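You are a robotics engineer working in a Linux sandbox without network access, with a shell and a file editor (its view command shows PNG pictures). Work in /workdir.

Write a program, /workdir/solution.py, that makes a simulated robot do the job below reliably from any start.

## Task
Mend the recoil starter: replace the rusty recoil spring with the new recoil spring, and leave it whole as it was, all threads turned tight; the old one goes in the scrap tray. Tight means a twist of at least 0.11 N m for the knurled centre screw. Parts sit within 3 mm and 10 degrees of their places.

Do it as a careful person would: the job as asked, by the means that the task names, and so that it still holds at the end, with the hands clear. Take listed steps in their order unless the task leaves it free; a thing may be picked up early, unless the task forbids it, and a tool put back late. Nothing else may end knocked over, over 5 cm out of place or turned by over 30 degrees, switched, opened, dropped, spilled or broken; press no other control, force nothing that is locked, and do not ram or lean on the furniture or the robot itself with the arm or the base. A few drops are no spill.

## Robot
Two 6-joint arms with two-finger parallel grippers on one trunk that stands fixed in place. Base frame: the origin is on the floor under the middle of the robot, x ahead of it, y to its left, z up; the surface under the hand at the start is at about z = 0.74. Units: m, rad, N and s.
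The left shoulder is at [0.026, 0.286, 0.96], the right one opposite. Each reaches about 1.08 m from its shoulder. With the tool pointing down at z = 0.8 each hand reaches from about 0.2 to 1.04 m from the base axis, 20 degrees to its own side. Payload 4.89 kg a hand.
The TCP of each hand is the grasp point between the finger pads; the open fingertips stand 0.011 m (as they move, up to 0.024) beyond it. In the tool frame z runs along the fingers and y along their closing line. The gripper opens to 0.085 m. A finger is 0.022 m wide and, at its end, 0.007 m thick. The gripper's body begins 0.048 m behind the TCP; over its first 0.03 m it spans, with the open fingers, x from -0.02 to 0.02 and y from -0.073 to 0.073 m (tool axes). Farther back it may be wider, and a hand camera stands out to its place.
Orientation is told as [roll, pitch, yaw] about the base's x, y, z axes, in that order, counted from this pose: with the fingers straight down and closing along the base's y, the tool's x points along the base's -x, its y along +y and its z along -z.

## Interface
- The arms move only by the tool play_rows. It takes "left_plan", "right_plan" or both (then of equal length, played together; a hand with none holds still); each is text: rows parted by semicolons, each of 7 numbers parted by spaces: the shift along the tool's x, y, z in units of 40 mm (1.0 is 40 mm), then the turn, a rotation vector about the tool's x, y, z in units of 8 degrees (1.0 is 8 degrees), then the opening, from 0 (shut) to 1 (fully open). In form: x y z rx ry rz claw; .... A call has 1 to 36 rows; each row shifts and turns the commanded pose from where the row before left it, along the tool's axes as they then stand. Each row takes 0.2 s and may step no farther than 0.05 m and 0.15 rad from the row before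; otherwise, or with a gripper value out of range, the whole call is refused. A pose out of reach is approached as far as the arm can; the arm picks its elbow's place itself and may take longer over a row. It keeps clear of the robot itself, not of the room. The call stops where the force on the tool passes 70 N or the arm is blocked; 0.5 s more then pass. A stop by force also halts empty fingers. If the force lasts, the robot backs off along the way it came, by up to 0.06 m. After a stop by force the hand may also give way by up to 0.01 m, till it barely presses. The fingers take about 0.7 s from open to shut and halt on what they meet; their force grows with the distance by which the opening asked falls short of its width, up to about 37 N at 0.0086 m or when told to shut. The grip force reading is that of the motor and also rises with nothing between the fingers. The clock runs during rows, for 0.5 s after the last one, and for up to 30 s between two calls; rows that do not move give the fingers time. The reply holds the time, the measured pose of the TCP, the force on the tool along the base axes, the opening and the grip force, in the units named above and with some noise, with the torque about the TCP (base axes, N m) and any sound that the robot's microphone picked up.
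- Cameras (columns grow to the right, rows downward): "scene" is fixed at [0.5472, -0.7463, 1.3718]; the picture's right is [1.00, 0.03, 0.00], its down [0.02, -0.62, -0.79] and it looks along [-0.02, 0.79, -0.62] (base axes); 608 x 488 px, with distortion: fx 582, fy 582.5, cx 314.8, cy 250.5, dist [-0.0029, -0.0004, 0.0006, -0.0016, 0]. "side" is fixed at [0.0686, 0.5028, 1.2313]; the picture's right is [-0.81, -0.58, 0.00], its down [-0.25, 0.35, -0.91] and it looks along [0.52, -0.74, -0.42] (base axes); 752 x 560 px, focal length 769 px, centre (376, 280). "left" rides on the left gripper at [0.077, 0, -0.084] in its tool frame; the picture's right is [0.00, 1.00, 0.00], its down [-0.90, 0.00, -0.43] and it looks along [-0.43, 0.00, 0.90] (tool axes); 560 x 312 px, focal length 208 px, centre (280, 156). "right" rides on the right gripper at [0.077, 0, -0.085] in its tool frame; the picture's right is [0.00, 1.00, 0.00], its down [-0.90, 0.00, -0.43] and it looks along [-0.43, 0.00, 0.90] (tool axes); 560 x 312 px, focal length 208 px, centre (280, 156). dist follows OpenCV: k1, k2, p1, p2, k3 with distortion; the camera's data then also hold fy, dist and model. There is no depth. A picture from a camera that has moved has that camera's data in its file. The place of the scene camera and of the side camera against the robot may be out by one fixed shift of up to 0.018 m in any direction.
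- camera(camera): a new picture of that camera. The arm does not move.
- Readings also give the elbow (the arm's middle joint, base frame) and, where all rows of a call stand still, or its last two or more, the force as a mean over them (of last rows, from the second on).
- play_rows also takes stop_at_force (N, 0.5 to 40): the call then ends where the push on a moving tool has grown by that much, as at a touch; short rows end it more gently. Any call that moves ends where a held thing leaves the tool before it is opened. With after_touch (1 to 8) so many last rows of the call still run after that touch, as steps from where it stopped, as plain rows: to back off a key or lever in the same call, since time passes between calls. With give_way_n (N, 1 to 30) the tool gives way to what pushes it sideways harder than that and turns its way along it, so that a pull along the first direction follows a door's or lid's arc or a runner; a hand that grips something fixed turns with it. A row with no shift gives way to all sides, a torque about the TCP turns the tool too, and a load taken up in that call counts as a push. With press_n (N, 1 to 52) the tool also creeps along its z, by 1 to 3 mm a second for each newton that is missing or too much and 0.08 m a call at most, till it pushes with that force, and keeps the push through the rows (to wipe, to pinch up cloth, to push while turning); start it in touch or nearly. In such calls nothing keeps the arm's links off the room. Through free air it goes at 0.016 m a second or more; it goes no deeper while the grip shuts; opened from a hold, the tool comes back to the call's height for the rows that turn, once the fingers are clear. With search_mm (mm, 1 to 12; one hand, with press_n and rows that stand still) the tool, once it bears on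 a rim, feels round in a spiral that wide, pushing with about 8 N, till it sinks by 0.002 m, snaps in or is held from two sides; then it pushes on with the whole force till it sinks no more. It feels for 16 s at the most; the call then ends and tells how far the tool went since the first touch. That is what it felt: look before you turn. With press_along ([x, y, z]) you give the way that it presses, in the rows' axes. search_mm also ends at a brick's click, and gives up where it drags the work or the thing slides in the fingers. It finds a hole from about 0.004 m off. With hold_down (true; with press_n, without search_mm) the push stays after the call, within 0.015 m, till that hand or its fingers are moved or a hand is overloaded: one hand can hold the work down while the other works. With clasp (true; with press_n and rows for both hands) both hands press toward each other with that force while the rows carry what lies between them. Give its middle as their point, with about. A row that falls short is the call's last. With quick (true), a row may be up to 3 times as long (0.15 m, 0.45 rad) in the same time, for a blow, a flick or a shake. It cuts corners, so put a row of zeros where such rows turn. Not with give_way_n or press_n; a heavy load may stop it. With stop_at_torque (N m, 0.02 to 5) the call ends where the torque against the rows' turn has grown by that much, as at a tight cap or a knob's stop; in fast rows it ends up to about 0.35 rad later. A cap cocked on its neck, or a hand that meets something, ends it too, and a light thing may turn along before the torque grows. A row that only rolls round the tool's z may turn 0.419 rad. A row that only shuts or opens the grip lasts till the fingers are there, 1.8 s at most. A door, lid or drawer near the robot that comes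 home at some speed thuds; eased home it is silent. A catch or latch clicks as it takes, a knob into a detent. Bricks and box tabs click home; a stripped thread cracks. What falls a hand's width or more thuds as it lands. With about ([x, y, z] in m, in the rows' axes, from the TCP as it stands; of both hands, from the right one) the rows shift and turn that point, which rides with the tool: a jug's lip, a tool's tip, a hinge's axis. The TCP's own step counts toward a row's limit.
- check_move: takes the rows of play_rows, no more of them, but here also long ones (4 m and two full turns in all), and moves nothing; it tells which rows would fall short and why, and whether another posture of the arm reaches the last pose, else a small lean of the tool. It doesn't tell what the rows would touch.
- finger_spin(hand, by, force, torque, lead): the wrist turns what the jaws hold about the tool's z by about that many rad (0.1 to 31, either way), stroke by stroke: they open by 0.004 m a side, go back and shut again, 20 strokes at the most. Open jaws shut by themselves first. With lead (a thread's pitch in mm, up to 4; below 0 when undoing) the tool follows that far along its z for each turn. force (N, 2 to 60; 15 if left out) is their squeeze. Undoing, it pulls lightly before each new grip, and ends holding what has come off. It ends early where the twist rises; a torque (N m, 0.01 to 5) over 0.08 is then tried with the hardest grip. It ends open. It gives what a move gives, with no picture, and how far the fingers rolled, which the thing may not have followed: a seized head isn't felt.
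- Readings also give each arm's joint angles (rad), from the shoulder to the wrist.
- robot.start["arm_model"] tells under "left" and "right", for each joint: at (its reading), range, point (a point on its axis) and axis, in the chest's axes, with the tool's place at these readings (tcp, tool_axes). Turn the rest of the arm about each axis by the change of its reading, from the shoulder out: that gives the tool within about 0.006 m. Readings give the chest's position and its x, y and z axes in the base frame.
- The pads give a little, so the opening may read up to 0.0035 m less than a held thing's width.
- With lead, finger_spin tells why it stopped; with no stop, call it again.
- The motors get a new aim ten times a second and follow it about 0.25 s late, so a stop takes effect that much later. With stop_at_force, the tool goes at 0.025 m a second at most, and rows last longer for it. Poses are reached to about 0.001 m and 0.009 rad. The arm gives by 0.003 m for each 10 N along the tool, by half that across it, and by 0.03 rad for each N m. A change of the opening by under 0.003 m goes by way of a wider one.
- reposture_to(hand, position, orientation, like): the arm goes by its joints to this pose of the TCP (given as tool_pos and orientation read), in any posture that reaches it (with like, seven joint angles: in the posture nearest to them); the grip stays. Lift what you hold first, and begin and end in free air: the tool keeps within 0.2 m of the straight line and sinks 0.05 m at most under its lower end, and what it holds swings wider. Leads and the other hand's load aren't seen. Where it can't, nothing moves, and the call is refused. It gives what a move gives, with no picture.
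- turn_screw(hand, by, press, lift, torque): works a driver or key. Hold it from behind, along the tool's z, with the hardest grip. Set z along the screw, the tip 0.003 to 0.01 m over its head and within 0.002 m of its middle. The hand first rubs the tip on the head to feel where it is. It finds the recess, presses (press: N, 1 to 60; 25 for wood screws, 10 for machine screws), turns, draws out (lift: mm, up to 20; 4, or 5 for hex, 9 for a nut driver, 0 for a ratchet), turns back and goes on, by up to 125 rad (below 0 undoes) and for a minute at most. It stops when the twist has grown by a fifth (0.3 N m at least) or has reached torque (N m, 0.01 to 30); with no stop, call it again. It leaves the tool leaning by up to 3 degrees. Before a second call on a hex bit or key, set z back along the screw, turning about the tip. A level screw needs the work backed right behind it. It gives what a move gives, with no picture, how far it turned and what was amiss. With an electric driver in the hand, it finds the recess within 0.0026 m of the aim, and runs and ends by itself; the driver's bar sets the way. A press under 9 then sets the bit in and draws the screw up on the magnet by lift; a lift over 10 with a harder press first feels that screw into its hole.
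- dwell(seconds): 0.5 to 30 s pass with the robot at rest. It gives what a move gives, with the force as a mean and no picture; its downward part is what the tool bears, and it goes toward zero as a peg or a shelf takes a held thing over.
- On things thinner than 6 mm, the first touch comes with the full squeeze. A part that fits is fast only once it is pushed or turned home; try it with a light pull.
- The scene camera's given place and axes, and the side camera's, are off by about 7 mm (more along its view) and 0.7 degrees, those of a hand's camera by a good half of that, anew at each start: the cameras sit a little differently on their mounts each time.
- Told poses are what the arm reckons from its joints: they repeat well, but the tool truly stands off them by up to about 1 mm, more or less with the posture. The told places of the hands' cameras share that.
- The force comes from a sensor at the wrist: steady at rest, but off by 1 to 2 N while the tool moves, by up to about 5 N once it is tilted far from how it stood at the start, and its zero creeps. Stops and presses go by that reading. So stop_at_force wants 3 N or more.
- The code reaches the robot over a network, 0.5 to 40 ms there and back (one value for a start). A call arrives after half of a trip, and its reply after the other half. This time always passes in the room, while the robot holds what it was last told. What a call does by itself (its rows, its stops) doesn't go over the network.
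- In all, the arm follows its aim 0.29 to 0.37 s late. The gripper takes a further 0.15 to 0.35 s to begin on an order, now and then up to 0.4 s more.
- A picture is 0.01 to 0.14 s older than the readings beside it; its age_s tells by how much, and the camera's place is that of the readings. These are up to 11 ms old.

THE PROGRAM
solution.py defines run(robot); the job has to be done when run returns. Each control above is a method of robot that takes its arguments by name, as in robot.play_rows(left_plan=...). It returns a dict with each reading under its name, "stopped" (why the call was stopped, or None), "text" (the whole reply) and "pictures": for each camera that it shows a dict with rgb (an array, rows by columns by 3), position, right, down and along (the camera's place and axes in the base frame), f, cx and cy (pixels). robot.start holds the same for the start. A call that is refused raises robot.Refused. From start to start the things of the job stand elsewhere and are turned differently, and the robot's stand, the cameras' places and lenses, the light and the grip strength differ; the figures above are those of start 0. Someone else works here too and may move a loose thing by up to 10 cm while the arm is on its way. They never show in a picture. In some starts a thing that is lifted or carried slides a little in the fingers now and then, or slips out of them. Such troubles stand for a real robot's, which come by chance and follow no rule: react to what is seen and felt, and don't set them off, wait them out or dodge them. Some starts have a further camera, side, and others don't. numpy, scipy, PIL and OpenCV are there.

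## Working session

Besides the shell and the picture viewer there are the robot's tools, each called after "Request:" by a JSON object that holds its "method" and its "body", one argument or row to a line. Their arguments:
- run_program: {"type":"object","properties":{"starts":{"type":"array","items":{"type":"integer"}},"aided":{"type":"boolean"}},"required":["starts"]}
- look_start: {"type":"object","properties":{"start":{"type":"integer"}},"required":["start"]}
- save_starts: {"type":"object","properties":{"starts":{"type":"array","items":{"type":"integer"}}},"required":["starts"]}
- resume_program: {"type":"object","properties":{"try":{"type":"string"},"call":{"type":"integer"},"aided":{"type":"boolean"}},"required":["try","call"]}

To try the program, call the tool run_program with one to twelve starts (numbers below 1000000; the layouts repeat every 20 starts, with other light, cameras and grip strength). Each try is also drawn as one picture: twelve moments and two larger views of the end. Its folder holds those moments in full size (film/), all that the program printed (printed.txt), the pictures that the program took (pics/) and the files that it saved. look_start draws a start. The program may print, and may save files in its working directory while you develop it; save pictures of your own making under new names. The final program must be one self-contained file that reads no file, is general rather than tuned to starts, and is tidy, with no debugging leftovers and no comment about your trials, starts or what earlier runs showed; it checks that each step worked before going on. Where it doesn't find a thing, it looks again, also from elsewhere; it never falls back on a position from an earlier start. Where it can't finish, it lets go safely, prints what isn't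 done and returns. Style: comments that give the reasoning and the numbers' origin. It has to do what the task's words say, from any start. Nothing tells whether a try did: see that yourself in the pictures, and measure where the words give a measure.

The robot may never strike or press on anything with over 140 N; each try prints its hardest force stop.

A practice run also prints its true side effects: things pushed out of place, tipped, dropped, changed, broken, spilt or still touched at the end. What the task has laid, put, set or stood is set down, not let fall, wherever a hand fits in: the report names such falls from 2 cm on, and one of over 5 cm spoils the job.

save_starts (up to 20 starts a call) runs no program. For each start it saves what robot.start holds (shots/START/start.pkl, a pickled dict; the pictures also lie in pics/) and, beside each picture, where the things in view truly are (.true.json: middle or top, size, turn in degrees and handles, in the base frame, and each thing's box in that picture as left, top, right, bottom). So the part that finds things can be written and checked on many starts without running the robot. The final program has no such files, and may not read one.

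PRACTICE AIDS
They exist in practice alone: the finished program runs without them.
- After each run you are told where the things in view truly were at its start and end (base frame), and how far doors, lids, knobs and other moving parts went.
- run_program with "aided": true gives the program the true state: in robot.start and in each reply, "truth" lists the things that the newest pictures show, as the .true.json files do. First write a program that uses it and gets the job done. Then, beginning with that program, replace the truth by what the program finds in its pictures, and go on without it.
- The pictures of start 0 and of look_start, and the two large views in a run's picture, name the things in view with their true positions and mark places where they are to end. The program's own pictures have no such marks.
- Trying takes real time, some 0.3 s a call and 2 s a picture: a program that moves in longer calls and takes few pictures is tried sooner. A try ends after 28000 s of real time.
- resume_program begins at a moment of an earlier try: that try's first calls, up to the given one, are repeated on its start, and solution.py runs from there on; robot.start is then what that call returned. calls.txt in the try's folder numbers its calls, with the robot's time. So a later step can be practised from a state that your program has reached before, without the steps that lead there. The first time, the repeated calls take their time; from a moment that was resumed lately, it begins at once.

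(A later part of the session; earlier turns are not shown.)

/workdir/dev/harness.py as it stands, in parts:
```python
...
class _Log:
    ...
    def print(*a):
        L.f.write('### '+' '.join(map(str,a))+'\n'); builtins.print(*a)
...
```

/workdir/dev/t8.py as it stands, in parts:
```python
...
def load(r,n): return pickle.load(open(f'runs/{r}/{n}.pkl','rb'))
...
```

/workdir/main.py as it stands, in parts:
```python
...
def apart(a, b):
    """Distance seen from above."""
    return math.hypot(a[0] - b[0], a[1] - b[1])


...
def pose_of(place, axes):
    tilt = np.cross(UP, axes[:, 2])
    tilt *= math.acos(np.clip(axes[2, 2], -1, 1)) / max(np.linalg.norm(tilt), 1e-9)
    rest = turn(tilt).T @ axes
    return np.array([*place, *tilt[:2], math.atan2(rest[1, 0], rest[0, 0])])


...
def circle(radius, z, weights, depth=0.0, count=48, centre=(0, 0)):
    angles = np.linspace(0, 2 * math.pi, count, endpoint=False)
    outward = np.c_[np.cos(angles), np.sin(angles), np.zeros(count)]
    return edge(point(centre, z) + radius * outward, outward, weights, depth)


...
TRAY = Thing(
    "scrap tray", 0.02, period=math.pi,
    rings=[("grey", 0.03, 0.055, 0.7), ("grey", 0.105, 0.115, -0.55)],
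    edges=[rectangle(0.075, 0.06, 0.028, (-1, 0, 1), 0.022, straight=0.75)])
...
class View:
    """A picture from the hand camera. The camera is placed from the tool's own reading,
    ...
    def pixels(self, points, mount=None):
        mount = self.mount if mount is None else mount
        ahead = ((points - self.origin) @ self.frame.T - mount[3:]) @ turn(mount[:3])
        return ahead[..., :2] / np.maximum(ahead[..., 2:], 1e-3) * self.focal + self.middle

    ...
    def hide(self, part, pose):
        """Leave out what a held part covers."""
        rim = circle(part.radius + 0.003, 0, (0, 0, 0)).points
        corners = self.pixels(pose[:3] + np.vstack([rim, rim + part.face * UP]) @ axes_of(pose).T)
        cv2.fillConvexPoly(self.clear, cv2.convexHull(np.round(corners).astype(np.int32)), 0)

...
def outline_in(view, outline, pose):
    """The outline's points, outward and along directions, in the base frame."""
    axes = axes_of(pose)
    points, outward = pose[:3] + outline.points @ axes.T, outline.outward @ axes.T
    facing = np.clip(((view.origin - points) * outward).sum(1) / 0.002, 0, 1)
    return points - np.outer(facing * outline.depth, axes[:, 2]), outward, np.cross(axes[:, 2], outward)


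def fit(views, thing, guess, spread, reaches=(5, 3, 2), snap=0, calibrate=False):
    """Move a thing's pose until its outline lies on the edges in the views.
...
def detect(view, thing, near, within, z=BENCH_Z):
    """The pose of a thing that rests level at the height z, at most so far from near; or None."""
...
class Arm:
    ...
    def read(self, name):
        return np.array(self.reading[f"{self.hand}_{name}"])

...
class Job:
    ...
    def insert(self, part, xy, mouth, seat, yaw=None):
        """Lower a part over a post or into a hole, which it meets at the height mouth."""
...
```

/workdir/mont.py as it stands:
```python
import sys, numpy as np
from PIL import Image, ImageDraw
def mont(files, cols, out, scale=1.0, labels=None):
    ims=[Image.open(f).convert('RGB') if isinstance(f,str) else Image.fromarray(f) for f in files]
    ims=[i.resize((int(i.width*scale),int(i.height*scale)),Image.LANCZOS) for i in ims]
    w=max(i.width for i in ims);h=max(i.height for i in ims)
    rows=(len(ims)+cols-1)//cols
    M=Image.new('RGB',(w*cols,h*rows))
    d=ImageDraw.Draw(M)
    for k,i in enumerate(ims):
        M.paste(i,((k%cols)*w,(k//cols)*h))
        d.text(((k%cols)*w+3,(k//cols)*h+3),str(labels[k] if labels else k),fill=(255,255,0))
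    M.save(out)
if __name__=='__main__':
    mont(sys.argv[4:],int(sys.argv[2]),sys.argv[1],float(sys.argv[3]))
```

```bash
cd /workdir && python3 - <<'E'
import re,pickle
from mont import mont
L=open('runs/026_start30/log.txt').read().split('\n')
pics=[(int(m[1]),m[2]) for m in (re.match(r'\s*(\d+) PIC (\S+)',l) for l in L) if m and int(m[1])>233][:12]
print(pics)
mont([pickle.load(open('runs/026_start30/c%03d.pkl'%n,'rb'))['pic']['rgb'][20:230,170:390] for n,_ in pics],6,'m.png',1.5,[str(n) for n,_ in pics])
H=pickle.load(open('/workdir/runs/024_start0/hist.pkl','rb'))
for k,v in H[110][2].items():
    if any(x in k for x in('coil','pawl','cam','reel','screw','spring')): print({a:b for a,b in v.items() if a not in('box',)})
E
```

```text
[(239, 'take>locate>look_down>look'), (243, 'take>look'), (249, 'take>look'), (252, 'onto_post>insert>carry>measure_held>look'), (259, 'onto_post>expect>look'), (263, 'take>locate>look_down>look'), (267, 'take>look'), (272, 'take>look'), (275, 'onto_post>insert>carry>measure_held>look'), (280, 'onto_post>expect>look'), (284, 'take>locate>look_down>look'), (288, 'take>look')]
{'name': 'new recoil spring', 'centre': [0.454, 0.042, 0.747], 'size': [0.052, 0.052, 0.013], 'yaw': -13.0, 'tilt': 0, 'foot_top_z': [0.74, 0.753]}
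{'name': 'rope reel', 'centre': [0.445, -0.116, 0.758], 'size': [0.104, 0.104, 0.036], 'yaw': -90.0, 'tilt': 0, 'foot_top_z': [0.74, 0.775]}
{'name': 'yellow starter pawl', 'centre': [0.446, -0.134, 0.773], 'size': [0.011, 0.03, 0.014], 'yaw': -90.0, 'tilt': 0, 'foot_top_z': [0.766, 0.78]}
{'name': 'yellow starter pawl', 'centre': [0.445, -0.097, 0.773], 'size': [0.011, 0.03, 0.014], 'yaw': 90.0, 'tilt': 0, 'foot_top_z': [0.766, 0.78]}
{'name': 'friction coil', 'centre': [0.446, -0.116, 0.774], 'size': [0.02, 0.019, 0.016], 'yaw': -90.0, 'tilt': 0, 'foot_top_z': [0.766, 0.782]}
{'name': 'cam plate', 'centre': [0.572, 0.205, 0.746], 'size': [0.054, 0.054, 0.012], 'yaw': -90.0, 'tilt': 0, 'foot_top_z': [0.74, 0.752]}
{'name': 'knurled centre screw', 'centre': [0.6, -0.145, 0.763], 'size': [0.024, 0.024, 0.026], 'yaw': 79.0, 'tilt': 0, 'foot_top_z': [0.75, 0.776]}
{'name': 'rusty recoil spring', 'centre': [0.61, 0.02, 0.761], 'size': [0.052, 0.052, 0.013], 'yaw': -90.0, 'tilt': 0, 'foot_top_z': [0.754, 0.767]}
```

View /workdir/m.png

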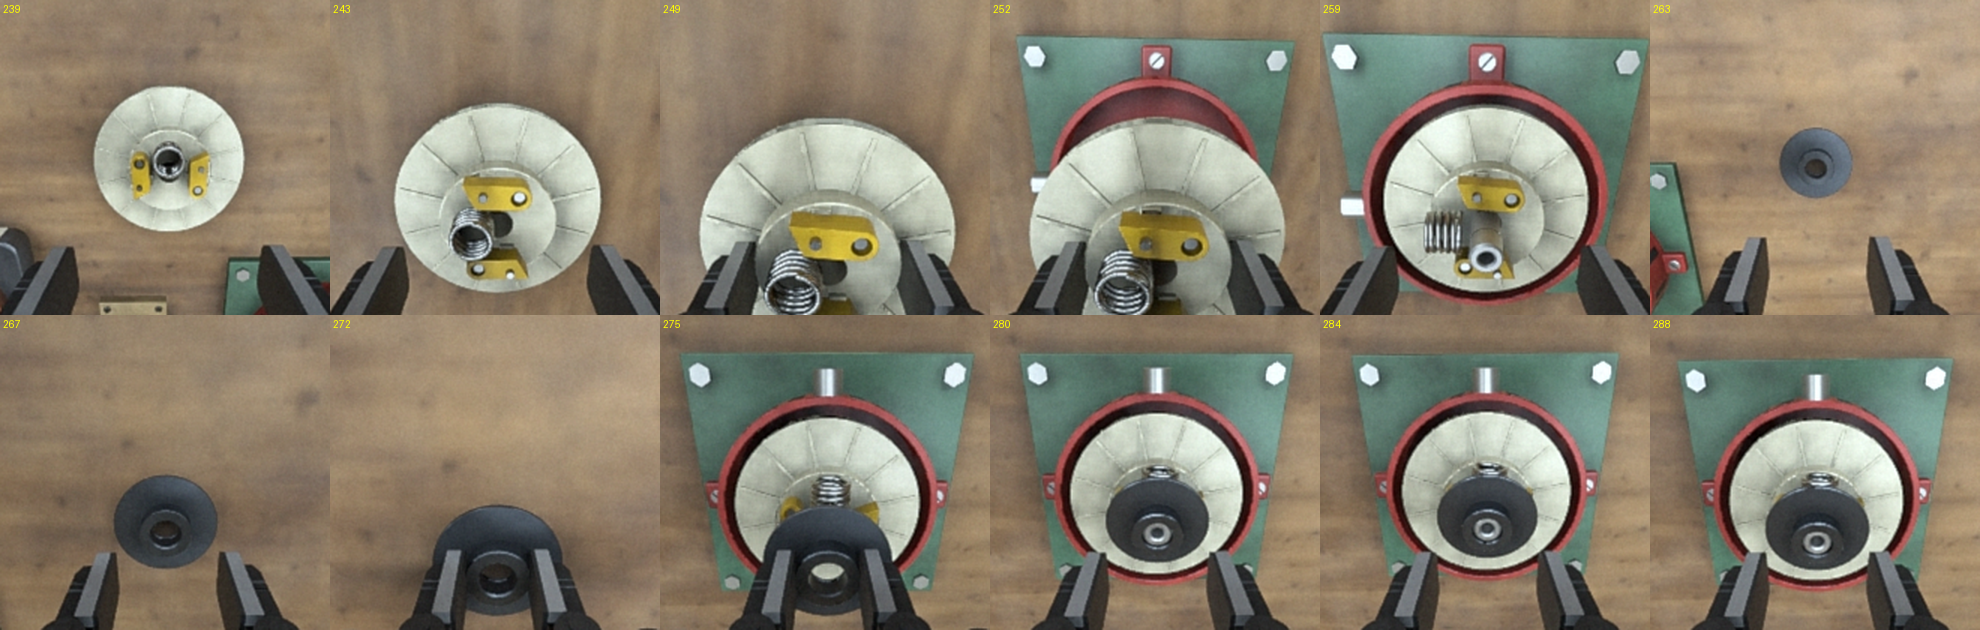

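```bash
cd /workdir && cat > dev/u.py <<'E'
import sys,re,glob,pickle,math,numpy as np,cv2
sys.path.insert(0,'/workdir')
import main as M
from mont import mont
def pics(pat,key=''):
    for f in sorted(glob.glob('/workdir/runs/%s/log.txt'%pat)):
        for l in open(f):
            m=re.match(r'\s*(\d+) PIC (\S+)',l)
            if m and re.search(key,m[2]): yield f[:-7]+'c%03d.pkl'%int(m[1]),m[2]
def load(f):
    D=pickle.load(open(f,'rb')); D['f']=f
    D['v']=M.View(D['pic'],D['p'],D['R'],D['w'],D['mount'])
    return D
_H={}
def truth(f):
    d=f[:f.rindex('/')]
    if d not in _H: _H[d]=pickle.load(open(d+'/hist.pkl','rb'))
    D=pickle.load(open(f,'rb'))
    k=[i for i,h in enumerate(_H[d]) if h[0]=='camera'][sorted(glob.glob(d+'/c*.pkl'),key=lambda x:int(re.findall(r'c(\d+)\.pkl',x)[0])).index(f)]
    return _H[d][k][2]
def tag(f): return f.split('/')[-2][0:3]+'_'+f.split('start')[-1].replace('.pkl','')
E
cat > dev/v1.py <<'E'
from u import *
P={p.name:p for p in (M.OLD_SPRING,)}
ims=[];lab=[]
for f,st in list(pics('020*','into_tray>carry'))+list(pics('024*','into_tray>carry')):
    D=load(f); v=D['v']; T=truth(f)['scrap tray']
    n,pl,ax=D['held']; v.hide(M.OLD_SPRING,M.pose_of(D['p']+D['R']@pl,D['R']@ax))
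    p=M.detect(v,M.TRAY,D['tray'],0.15)
    p2,s2=M.fit([v],M.TRAY,D['tray'],[0.01,0.01,0,0,0,0.2])
    e=lambda p:((p[:2]-T['centre'][:2])*1e3).round(1)
    print(tag(f),'prior',e(D['tray']),'detect',p is not None and e(p),p is not None and round(M.fit([v],M.TRAY,p,[0.01,0.01,0,0,0,0.2])[1],2),'fit',e(p2),round(s2,2))
    if p is not None and M.apart(p,T['centre'])>0.006:
        im=D['pic']['rgb'].copy(); im[v.clear==0]//=2
        for q in v.pixels(M.outline_in(v,M.TRAY.outline,p)[0]): cv2.circle(im,tuple(np.round(q).astype(int)),0,(255,0,0))
        ims.append(im[:,120:440]);lab.append(tag(f))
mont(ims,3,'/workdir/m.png',1.8,lab)
E
cd dev && python3 v1.py
```

```text
020_2/c121 prior [-0.8 -1. ] detect [-0.3  0.7] 1.0 fit [-0.3  0.7] 1.0
020_6/c125 prior [-1.2 -1.2] detect [-15.1 -15.6] 0.6 fit [-0.1 -0.4] 0.92
020_6/c127 prior [-15.1 -15.6] detect [ 1.7 -0.5] 0.98 fit [-13.3 -15.7] 0.61
020_6/c129 prior [ 1.7 -0.5] detect [-0.5 -0.5] 1.0 fit [-0.5 -0.3] 1.0
024_0/c122 prior [ 0.2 -0.9] detect [-0.1  0.1] 1.0 fit [-0.   0.1] 1.0
024_1/c123 prior [-0.5 -0.2] detect [ 0.6 -0.3] 1.0 fit [ 0.7 -0.3] 1.0
024_12/c120 prior [-0.2 -1.3] detect [-13.5 -15.2] 0.61 fit [1.5 0.1] 1.0
024_12/c122 prior [-13.5 -15.2] detect [-12.7 -15.4] 0.62 fit [-12.7 -15.4] 0.62
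024_13/c154 prior [0.2 0.5] detect [-0.2 -1.2] 0.45 fit [ 0.7 -1.1] 0.45
024_14/c134 prior [ 2.9 19. ] detect [-0.1  0.4] 1.0 fit [-1.6 17.5] 0.2
024_14/c137 prior [-0.1  0.4] detect [-0.2 -0.3] 1.0 fit [-0.1 -0.2] 1.0
024_15/c115 prior [-0.5 -0.5] detect [ 0.4 -0.1] 1.0 fit [0.2 0. ] 1.0
024_16/c119 prior [-1.6 -1.4] detect [ 0.3 -0.5] 1.0 fit [ 0.3 -0.5] 1.0
024_17/c124 prior [-0.1 -0.3] detect [0.1 0.6] 0.98 fit [0.2 0.7] 1.0
024_18/c135 prior [ 0. -1.] detect [0.1 0.3] 1.0 fit [0.1 0.4] 1.0
024_19/c119 prior [ 1.4 -0.4] detect [0.9 0.8] 1.0 fit [0.9 0.5] 0.92
024_5/c124 prior [ 0.8 -1. ] detect [0.3 0.1] 1.0 fit [0.3 0.1] 1.0
024_9/c121 prior [ 0.3 -0.6] detect [0.3 0.3] 1.0 fit [0.3 0.3] 1.0
```

View /workdir/m.png

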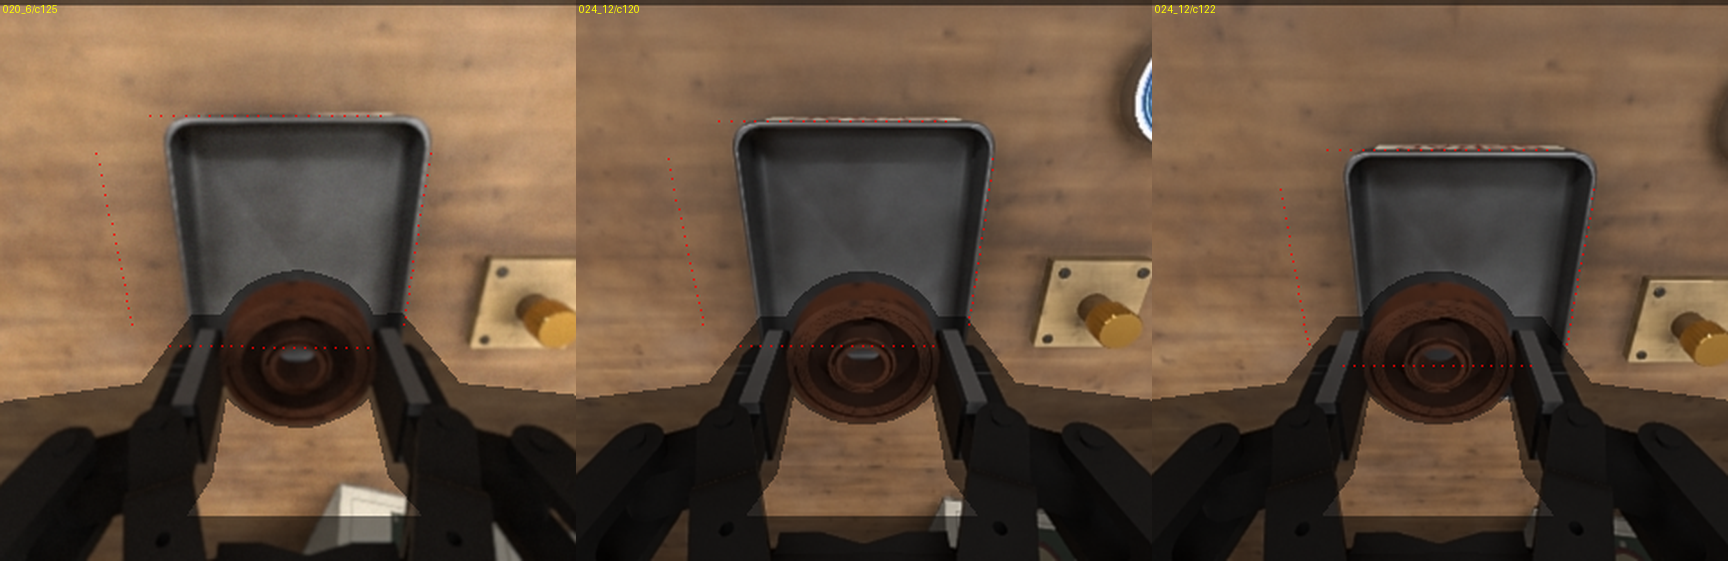

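```bash
cd /workdir && ls && cat mk.sh && sed -n 1,460p main.py
```

```text
__pycache__
aided1.py
aided2.py
an.py
dev
geo.py
lib0.py
m.png
m2.png
main.py
mk.sh
mont.py
pics
pk.py
runs
shots
solution.py
start0
stat1.py
summ.py
v0.py
#!/bin/sh
(cat /workdir/main.py; echo; echo "MODE=dict($1)"; cat /workdir/dev/harness.py) > /workdir/solution.py && python3 -m py_compile /workdir/solution.py
"""Mend a recoil starter: swap its rusty recoil spring for the new one.

Everything in the starter is stacked on one upright post: spring, rope reel (with the
pawls and the friction coil riding on it), cam plate, knurled screw. One arm takes the
stack apart and builds it again, guided by its own hand camera and by touch.

Units are m, rad and N. The sizes and heights of the parts were measured on the starter
itself, by fitting their outlines in pictures from several sides. A part's place is the
middle of its underside (for the screw: of its head).
"""
import math
from collections import namedtuple

import cv2
import numpy as np

BENCH_Z = 0.74
PLATE_Z = 0.7475        # the starter's green base plate
PLATE_HALF = 0.082
POST_TOP = 0.821
SOCKET_TOP = 0.762      # the socket of the wooden screw stand
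TRAY_FLOOR = 0.7435
THREAD = 0.006          # how far the screw rises before it comes off
PITCH_MM = 1.0
SHANK = 0.012

LOW_Z = 0.88            # fingertips pass 12 mm over the loosened screw
HIGH_Z = 1.12           # the hand passes over the leaflet, whose top is at 1.005
REACH = 0.88            # from the arm's first axis, tool down; the arm is straight at 0.92
TOUCH = 5               # well over the force sensor's 1 to 2 N of error in motion
TIGHT = 0.2             # N m: the 0.11 asked for, plus the thread's drag and the sensor's noise

DOWN = np.diag([-1.0, 1.0, -1.0])   # the tool's axes at orientation [0, 0, 0]
UP = np.array([0.0, 0.0, 1.0])

# The hand camera's nominal seat in the tool frame; calibrate() finds the true one.
CAMERA_PLACE = np.array([0.077, 0.0, -0.0845])
CAMERA_AXES = np.array([[0, 1, 0], [-0.9022, 0, -0.4314], [-0.4314, 0, 0.9022]])


class Setback(Exception):
    """A step went wrong in a way that a fresh attempt can mend."""


class GiveUp(Exception):
    """The job cannot be finished."""


# ---------------------------------------------------------------- geometry

def turn(vector):
    return cv2.Rodrigues(np.array(vector, float))[0]


def turn_vector(matrix):
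    return cv2.Rodrigues(matrix)[0].ravel()


def about_z(angle):
    return turn(angle * UP)


def point(xy, z):
    return np.array([xy[0], xy[1], z], float)


def apart(a, b):
    """Distance seen from above."""
    return math.hypot(a[0] - b[0], a[1] - b[1])


def wrap(angle, period=2 * math.pi):
    return (angle + period / 2) % period - period / 2


def axes_of(pose):
    """A pose is x, y, z, the tilts about the base's x and y, and the yaw."""
    return turn([pose[3], pose[4], 0]) @ about_z(pose[5])


def pose_of(place, axes):
    tilt = np.cross(UP, axes[:, 2])
    tilt *= math.acos(np.clip(axes[2, 2], -1, 1)) / max(np.linalg.norm(tilt), 1e-9)
    rest = turn(tilt).T @ axes
    return np.array([*place, *tilt[:2], math.atan2(rest[1, 0], rest[0, 0])])


def tip_reach(width):
    """How far the fingertips stand beyond the TCP: they swing on links 57 mm long."""
    sine = width / 0.1143 - 0.094
    return 0.011 + 0.05715 * (math.sqrt(1 - sine ** 2) - 0.759)


# ---------------------------------------------------------------- what things look like

# Each picture is scaled so that the bench has this colour, which takes out exposure and cast.
WOOD = np.array([170.0, 135.0, 103.0])

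# Tests on r = log(red / green), y = log(green / blue) and v = log(green / the bench's green).
# The limits lie midway between the values measured on each thing and on its surroundings.
COLOURS = {
    "wood": lambda r, y, v: (abs(r - 0.23) < 0.07) & (abs(y - 0.28) < 0.11) & (abs(v) < 0.6),
    "pine": lambda r, y, v: (abs(r - 0.16) < 0.045) & (abs(y - 0.33) < 0.07) & (v > -0.1),
    "green": lambda r, y, v: (r < -0.04) & (y > 0.04),
    "red": lambda r, y, v: (r > 0.33) & (y < 0.17),
    "rust": lambda r, y, v: (r > 0.33) & (abs(y - 0.31) < 0.16),
    "blue": lambda r, y, v: r + y < -0.15,
    "yellow": lambda r, y, v: y - 0.6 * r > 0.33,
    "cream": lambda r, y, v: (abs(r) < 0.12) & (y < 0.25) & (v > 0.2),
    "grey": lambda r, y, v: (abs(r) < 0.11) & (abs(y) < 0.11) & (v < 0.3),
}

# Points of an outline in the thing's own frame, with their outward directions. The colour
# weights give more inside than outside. Where a wall of the same colour faces the camera,
# the edge that shows is the wall's foot, lower by depth.
Outline = namedtuple("Outline", "points outward weights depth")


def edge(points, outward, weights, depth):
    return Outline(points, outward, np.tile(weights, (len(points), 1)), np.full(len(points), depth))


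def circle(radius, z, weights, depth=0.0, count=48, centre=(0, 0)):
    angles = np.linspace(0, 2 * math.pi, count, endpoint=False)
    outward = np.c_[np.cos(angles), np.sin(angles), np.zeros(count)]
    return edge(point(centre, z) + radius * outward, outward, weights, depth)


def rectangle(half_x, half_y, z, weights, depth=0.0, straight=0.9):
    along, one = np.linspace(-straight, straight, 20), np.ones(20)
    points = np.c_[half_x * np.r_[one, -one, along, along], half_y * np.r_[along, along, one, -one], np.full(80, z)]
    return edge(points, np.repeat([[1, 0, 0], [-1, 0, 0], [0, 1, 0], [0, -1, 0]], 20, 0), weights, depth)


class Thing:
    """rings: (colour, inner radius, outer radius, share) as seen from above at the height face.
    At least that share of the ring has the colour; a share below zero asks for other colours.
    period: the turn after which the outline repeats, or 0 for a round one."""

    def __init__(self, name, face, rings, edges, period=0.0, support=0.6):
        self.name, self.face, self.rings, self.period, self.support = name, face, rings, period, support
        self.outline = Outline(*map(np.concatenate, zip(*edges)))


class Part(Thing):
    """A part of the stack. seat: its height in the starter. width: its size where it is gripped.
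    grip: the height of the TCP over it then, with the fingertips 2 mm or more clear of what is below."""

    def __init__(self, name, seat, width, grip, radius, **looks):
        super().__init__(name, **looks)
        self.seat, self.width, self.grip, self.radius = seat, width, grip, radius
        self.opening = width + 0.014


STARTER = Thing(
    "starter", 0.035, period=math.pi / 2,
    rings=[("cream", 0.034, 0.046, 0.4), ("red", 0.052, 0.072, 0.15), ("green", 0.072, 0.085, 0.4)],
    edges=[rectangle(PLATE_HALF, PLATE_HALF, PLATE_Z - BENCH_Z, (-1, 1, 0), 0.005),
           circle(0.062, 0.042, (1, -1, 0), 0.034),                     # the housing's rim
           circle(0.0523, 0.041, (0, 1, 0)),                            # the reel
           circle(0.027, 0.071, (-2, 0, 1), 0.002, count=32)])          # the cam plate
STAND = Thing(
    "screw stand", 0.0085, period=math.pi / 2,
    rings=[("pine", 0.013, 0.026, 0.5), ("pine", 0.045, 0.055, -0.6)],
    edges=[rectangle(0.03, 0.03, 0.0085, (0, 1, 0)), circle(0.0034, SOCKET_TOP - BENCH_Z, (-1, 0, 0), count=12)]
    + [circle(0.0033, 0.01, (-1, 0, 0), count=10, centre=(x, y)) for x in (-0.023, 0.023) for y in (-0.023, 0.023)])
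TRAY = Thing(
    "scrap tray", 0.02, period=math.pi,
    rings=[("grey", 0.03, 0.055, 0.7), ("grey", 0.105, 0.115, -0.55)],
    edges=[rectangle(0.075, 0.06, 0.028, (-1, 0, 1), 0.022, straight=0.75)])
NEW_SPRING = Part(
    "new spring", seat=0.754, width=0.052, grip=0.0255, radius=0.026, face=0.013,
    rings=[("blue", 0.012, 0.021, 0.5), ("blue", 0.03, 0.04, -0.8)],
    edges=[circle(0.0234, 0.0133, (-1, 0, 0.3)), circle(0.0094, 0.0133, (1, 0, -0.3), count=24)])
OLD_SPRING = Part(
    "rusty spring", seat=0.754, width=0.052, grip=0.0255, radius=0.026, face=0.011, support=0.25,
    rings=[("rust", 0.012, 0.025, 0.5), ("rust", 0.033, 0.04, -0.7)],
    edges=[circle(0.0262, 0.0125, (0.6, 0.6, -1.8), 0.012), circle(0.019, 0.0125, (-1, 0, 0), count=24)])
REEL = Part(
    "rope reel", seat=0.767, width=0.056, grip=0.039, radius=0.052, face=0.014,
    rings=[("cream", 0.036, 0.049, 0.6), ("yellow", 0.0, 0.035, 0.06), ("cream", 0.058, 0.068, -0.6)],
    edges=[circle(0.0523, 0.014, (0, 0.5, 0.5), count=72)])
CAM_PLATE = Part(
    "cam plate", seat=0.809, width=0.026, grip=0.029, radius=0.027, face=0.003,
    rings=[("grey", 0.013, 0.024, 0.7), ("grey", 0.032, 0.04, -0.6)],
    edges=[circle(0.0268, 0.0026, (-1.6, 0, 1), 0.0016)])
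SCREW = Part(
    "centre screw", seat=0.822, width=0.024, grip=0.0255, radius=0.012, face=0.01,
    rings=[("yellow", 0.0, 0.01, 0.6), ("yellow", 0.02, 0.027, -0.75)],
    edges=[circle(0.0114, 0.0137, (0.5, 0.3, -1.3), 0.0134)])


# ---------------------------------------------------------------- seeing

class View:
    """A picture from the hand camera. The camera is placed from the tool's own reading,
    so that what is seen and where the hand goes share one frame. mount is the turn and
    the shift of the camera off its nominal seat."""

    def __init__(self, picture, tcp, axes, width, mount):
        rgb = cv2.GaussianBlur(picture["rgb"].astype(np.float32), (0, 0), 0.6) + 4
        r, y = (np.log(rgb[..., i] / rgb[..., i + 1]) for i in (0, 1))
        bench = rgb[(abs(r - 0.28) < 0.16) & (abs(y - 0.3) < 0.18)]
        self.rgb = (rgb * (WOOD / np.median(bench, axis=0) if len(bench) else 1)).astype(np.float32)
        self.origin, self.frame = tcp + axes @ CAMERA_PLACE, CAMERA_AXES @ axes.T
        self.focal, self.middle = picture["f"], np.array([picture["cx"], picture["cy"]]) - 0.5
        self.mount = mount
        self.clear = self.past_fingers(tcp, axes, width)

    def pixels(self, points, mount=None):
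        mount = self.mount if mount is None else mount
        ahead = ((points - self.origin) @ self.frame.T - mount[3:]) @ turn(mount[:3])
        return ahead[..., :2] / np.maximum(ahead[..., 2:], 1e-3) * self.focal + self.middle

    def past_fingers(self, tcp, axes, width):
        """The mask of the pixels that the gripper leaves free."""
        clear = np.zeros(self.rgb.shape[:2], np.uint8)
        clear[3:-25, 3:-3] = 1
        tip = tip_reach(width)
        finger = np.array([[0.013, -0.001, tip + 0.002], [0.013, 0.01, tip + 0.002], [0.015, 0.014, tip - 0.035],
                           [0.019, 0.04, tip - 0.045], [0.021, 0.065, -0.06], [0.02, -0.003, -0.06],
                           [-0.013, -0.002, tip - 0.04], [-0.013, -0.001, tip]]) + [0, width / 2, 0]
        for side in (-1, 1):
            corners = self.pixels(tcp + (finger * [1, side, 1]) @ axes.T)
            cv2.fillPoly(clear, [np.round(corners).astype(np.int32)], 0)
        return clear

    def hide(self, part, pose):
        """Leave out what a held part covers."""
        rim = circle(part.radius + 0.003, 0, (0, 0, 0)).points
        corners = self.pixels(pose[:3] + np.vstack([rim, rim + part.face * UP]) @ axes_of(pose).T)
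        cv2.fillConvexPoly(self.clear, cv2.convexHull(np.round(corners).astype(np.int32)), 0)

    @staticmethod
    def sample(image, at):
        at = at.astype(np.float32)
        return cv2.remap(image, at[..., 0], at[..., 1], cv2.INTER_LINEAR)

    def edges(self, at, normals, weights, reach):
        """Look across an outline for the steepest fall of its colour, to a part of a pixel."""
        steps = np.arange(-reach - 1, reach + 1.01, 0.25)
        profile = (self.sample(self.rgb, at[:, None] + normals[:, None] * steps[:, None]) * weights[:, None]).sum(-1)
        fall, steps = profile[:, :-6] - profile[:, 6:], steps[3:-3]
        best, most = fall.argmax(1), fall.max(1)
        share = np.clip(fall - 0.7 * most[:, None], 0, None) * (abs(steps - steps[best, None]) < 1.6)
        found = at + normals * ((share * steps).sum(1) / np.maximum(share.sum(1), 1e-9))[:, None]
        seen = self.sample(self.clear, found[None])[0] > 0
        return found, seen, seen & (most > 6) & (best > 0) & (best < len(steps) - 1)

    def snap(self, at, normals, weights, reach):
        """Shift a whole outline to where it matches the picture best."""
        shifts = np.mgrid[-reach:reach + 1:2, -reach:reach + 1:2].reshape(2, -1).T
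        tried = at + shifts[:, None]
        fall = self.sample(self.rgb, tried - 2 * normals) - self.sample(self.rgb, tried + 2 * normals)
        match = np.tanh((fall * weights).sum(-1) / 40) * self.sample(self.clear, tried)
        return tried[match.sum(1).argmax()]


class Plan:
    """A view redrawn as seen from straight above, true to scale at the height z."""

    def __init__(self, view, centre, half, z, cell=0.002):
        steps = np.arange(-half, half + cell / 2, cell)
        self.cell = cell
        self.xy = np.stack(np.meshgrid(centre[0] + steps, centre[1] + steps, indexing="ij"), -1)
        at = view.pixels(np.dstack([self.xy, np.full(self.xy.shape[:2], z)]))
        self.seen = view.sample(view.clear, at) > 0
        red, green, blue = np.moveaxis(np.log(np.maximum(view.sample(view.rgb, at), 1)), -1, 0)
        self.tones = red - green, green - blue, green - math.log(WOOD[1])

    def has(self, colour):
        return COLOURS[colour](*self.tones) & self.seen

    def distance(self, xy):
        return np.linalg.norm(self.xy - np.asarray(xy)[:2], axis=-1)

    def matches(self, rings, count=3):
        """The places that show this pattern of coloured rings, the best first."""
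        score = np.ones(self.seen.shape)
        for colour, inner, outer, share in rings:
            steps = np.arange(-round(outer / self.cell), round(outer / self.cell) + 1) * self.cell
            radius = np.hypot(steps, steps[:, None])
            ring = ((radius >= inner) & (radius <= outer)).astype(np.float32)
            wanted = self.has(colour) if share > 0 else self.seen & ~self.has(colour)
            hit, seen = (cv2.filter2D(mask.astype(np.float32), -1, ring / ring.sum(), borderType=cv2.BORDER_CONSTANT)
                         for mask in (wanted, self.seen))
            found = hit / np.maximum(seen, 0.55)
            score *= found * (found >= abs(share))
        for _ in range(count):
            if not score.any():
                return
            xy = self.xy.reshape(-1, 2)[score.argmax()]
            yield xy
            score[self.distance(xy) < 0.025] = 0


def outline_in(view, outline, pose):
    """The outline's points, outward and along directions, in the base frame."""
    axes = axes_of(pose)
    points, outward = pose[:3] + outline.points @ axes.T, outline.outward @ axes.T
    facing = np.clip(((view.origin - points) * outward).sum(1) / 0.002, 0, 1)
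    return points - np.outer(facing * outline.depth, axes[:, 2]), outward, np.cross(axes[:, 2], outward)


def fit(views, thing, guess, spread, reaches=(5, 3, 2), snap=0, calibrate=False):
    """Move a thing's pose until its outline lies on the edges in the views.

    spread tells how far each number of the guess may be out; 0 holds it. With calibrate the
    camera's mount is fitted too (it is off by some 5 mm and 0.01 rad) and stored in the views.
    Gives the pose and its support: the share of the outline in sight that is within a pixel of an edge.
    """
    outline, mount = thing.outline, views[0].mount
    guess, state = np.r_[guess, np.zeros(6)], np.r_[guess, mount]
    spread = np.r_[spread, np.repeat([0.01, 0.005], 3) * calibrate]
    free = spread > 0

    def misses(state):
        return np.concatenate([
            ((view.pixels(outline_in(view, outline, state)[0], state[6:]) - found) * normals).sum(1)[good]
            for view, (normals, found, _, good) in zip(views, marks)])

    for index, reach in enumerate(reaches):
        marks = []
        for view in views:
            points, outward, along = outline_in(view, outline, state)
            at, out, on = (view.pixels(points + 1e-4 * way, state[6:]) for way in (0, outward, along))
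            normals = (on - at)[:, ::-1] * [1, -1]
            normals *= (np.sign(((out - at) * normals).sum(1)) / (np.linalg.norm(normals, axis=1) + 1e-12))[:, None]
            if snap and index == 0:
                at = view.snap(at, normals, outline.weights, snap)
            marks.append((normals, *view.edges(at, normals, outline.weights, reach)))
        # A Gauss-Newton step, in units of the spread; far-off edges lose their say (Cauchy weights).
        left = misses(state)
        slope = np.array([misses(state + step / 100) - left for step in np.diag(spread)[free]]).T * 100
        pull = (guess - state)[free] / spread[free]
        change = np.zeros(len(pull))
        for scale in [10 * reach] + 7 * [max(0.4, reach / 5)]:
            weighted = slope.T / (scale ** 2 + (left + slope @ change) ** 2)
            change = np.linalg.solve(weighted @ slope + np.eye(len(pull)), pull - weighted @ left)
        state[free] += change * spread[free]
    mount[:] = state[6:]
    in_sight = max(sum(seen.sum() for _, _, seen, _ in marks), 0.4 * len(outline.points) * len(views))
    return state[:6], (abs(misses(state)) < 1).sum() / in_sight


def detect(view, thing, near, within, z=BENCH_Z):
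    """The pose of a thing that rests level at the height z, at most so far from near; or None."""
    plan = Plan(view, near, within + thing.rings[-1][2] + 0.006, z + thing.face)
    yaws = np.arange(0, thing.period, math.pi / 12) if thing.period else [0.0]
    spread = [0.01, 0.01, 0, 0, 0, 0.2 * bool(thing.period)]
    # From high up a part is 20 pixels across and glare eats its edges; the close look settles it.
    needed = thing.support / 2 if isinstance(thing, Part) and view.origin[2] > HIGH_Z else thing.support
    for xy in plan.matches(thing.rings):
        pose, support = max((fit([view], thing, [*xy, z, 0, 0, yaw], spread, snap=8) for yaw in yaws),
                            key=lambda result: result[1])
        if support >= needed and apart(pose, near) <= within:
            return pose
    return None


def pawl_yaw(view, reel):
    """The direction of the line through the two yellow pawls, whose tops are 0.038 over the reel's underside."""
    plan = Plan(view, reel, 0.034, reel[2] + 0.038, cell=0.0005)
    spots = plan.xy[plan.has("yellow")]
    if len(spots) < 400:    # a third of one pawl
        raise Setback("the pawls are not to be seen on the reel")
    (xx, xy), (_, yy) = np.cov(spots.T)
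    return math.atan2(2 * xy, xx - yy) / 2


def roomy_yaw(view, part, pose):
    """The yaw of the hand at which both open fingers come down over bare bench."""
    plan = Plan(view, pose, 0.07, BENCH_Z)
    offset, bare = plan.xy - pose[:2], plan.has("wood")

    def room(yaw):
        across, along = np.moveaxis(abs(offset @ about_z(yaw)[:2, :2]), -1, 0)
        under = (across < 0.016) & (along > part.radius + 0.005) & (along < part.radius + 0.032) & plan.seen
        return bare[under].mean() - 0.05 * abs(yaw) if under.any() else 0

    return max(np.radians(np.arange(-90, 91, 15)), key=room)


# ---------------------------------------------------------------- moving

class Arm:
    def __init__(self, robot, hand):
        self.robot, self.hand, self.reading = robot, hand, robot.start
        model = robot.start["arm_model"][hand]
        self.base = np.add(robot.start["chest position"], model["point"][0])[:2]
        self.wrist_sign = np.sign(np.dot(model["axis"][-1], model["tool_axes"][2]))
        self.side = np.sign(self.base[1])
        self.claw = 1.0
        self.mount = np.zeros(6)
        self.aim = self.tcp, self.axes      # the commanded pose, from which rows count

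    def read(self, name):
        return np.array(self.reading[f"{self.hand}_{name}"])

    @property
    def tcp(self):
        return self.read("tool_pos")

    @property
    def axes(self):
        roll, pitch, yaw = self.read("orientation")
        return about_z(yaw) @ turn([0, pitch, 0]) @ turn([roll, 0, 0]) @ DOWN

    @property
    def width(self):
        return float(self.read("grip_width"))

    def bearing(self, xy):
        return math.atan2(xy[1] - self.base[1], xy[0] - self.base[0])

    def within(self, xy, reach):
        """xy, drawn in toward the arm's base if it lies farther out than reach."""
        return self.base + (np.asarray(xy)[:2] - self.base) * min(1, reach / apart(xy, self.base))

    def plan(self, rows):
        return {f"{self.hand}_plan": ";".join(" ".join(f"{v:.5f}" for v in [*row, self.claw]) for row in rows)}

    def play(self, rows, **options):
        """Gives why the rows were stopped, or None."""
        for first in range(0, len(rows), 36):
            self.reading = self.robot.play_rows(**self.plan(rows[first:first + 36]), **options)
            if self.reading["stopped"]:
                self.aim = self.tcp, self.axes
                break
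        return self.reading["stopped"]

    def rows_to(self, tcp, axes, step):
        start, facing = self.aim
        change = facing.T @ axes
        roll = math.atan2(change[1, 0] - change[0, 1], change[0, 0] + change[1, 1])
        swing = turn_vector(change @ about_z(-roll))
        # Roll the way round that does not cross the wrist's stop, which lies near half a turn.
        wrist = self.read("joint angles")[-1]
        roll = self.wrist_sign * (wrap(wrist + self.wrist_sign * roll) - wrist)
        count = max(1, math.ceil(max(np.linalg.norm(tcp - start) / step, (abs(roll) + np.linalg.norm(swing)) / 0.14)))
        stages = [facing @ turn(swing * k / count) @ about_z(roll * k / count) for k in range(count + 1)]
        return [[*(a.T @ (tcp - start) / count / 0.04), *(turn_vector(a.T @ b) / math.radians(8))]
                for a, b in zip(stages, stages[1:])]

    def move(self, tcp, axes=None, step=0.03, guard=None):
        """Go in a straight line and come to rest. guard ends the move at a touch of that force."""
        axes = self.aim[1] if axes is None else axes
        options = {"stop_at_force": guard} if guard else {}
        stopped = self.play(self.rows_to(tcp, axes, 0.005 if guard else step) + 2 * [6 * [0]], **options)
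        if not stopped:
            # The joints hunt by half a millimetre about their aim, so a reading counts only by half.
            trust = 0.5 if np.linalg.norm(self.tcp - tcp) < 0.0015 else 1.0
            self.aim = tcp + trust * (self.tcp - tcp), axes @ turn(trust * turn_vector(axes.T @ self.axes))
        elif not guard:
            raise Setback(stopped)
        return stopped

    def move_to_height(self, z, **options):
        return self.move(point(self.aim[0], z), **options)
```

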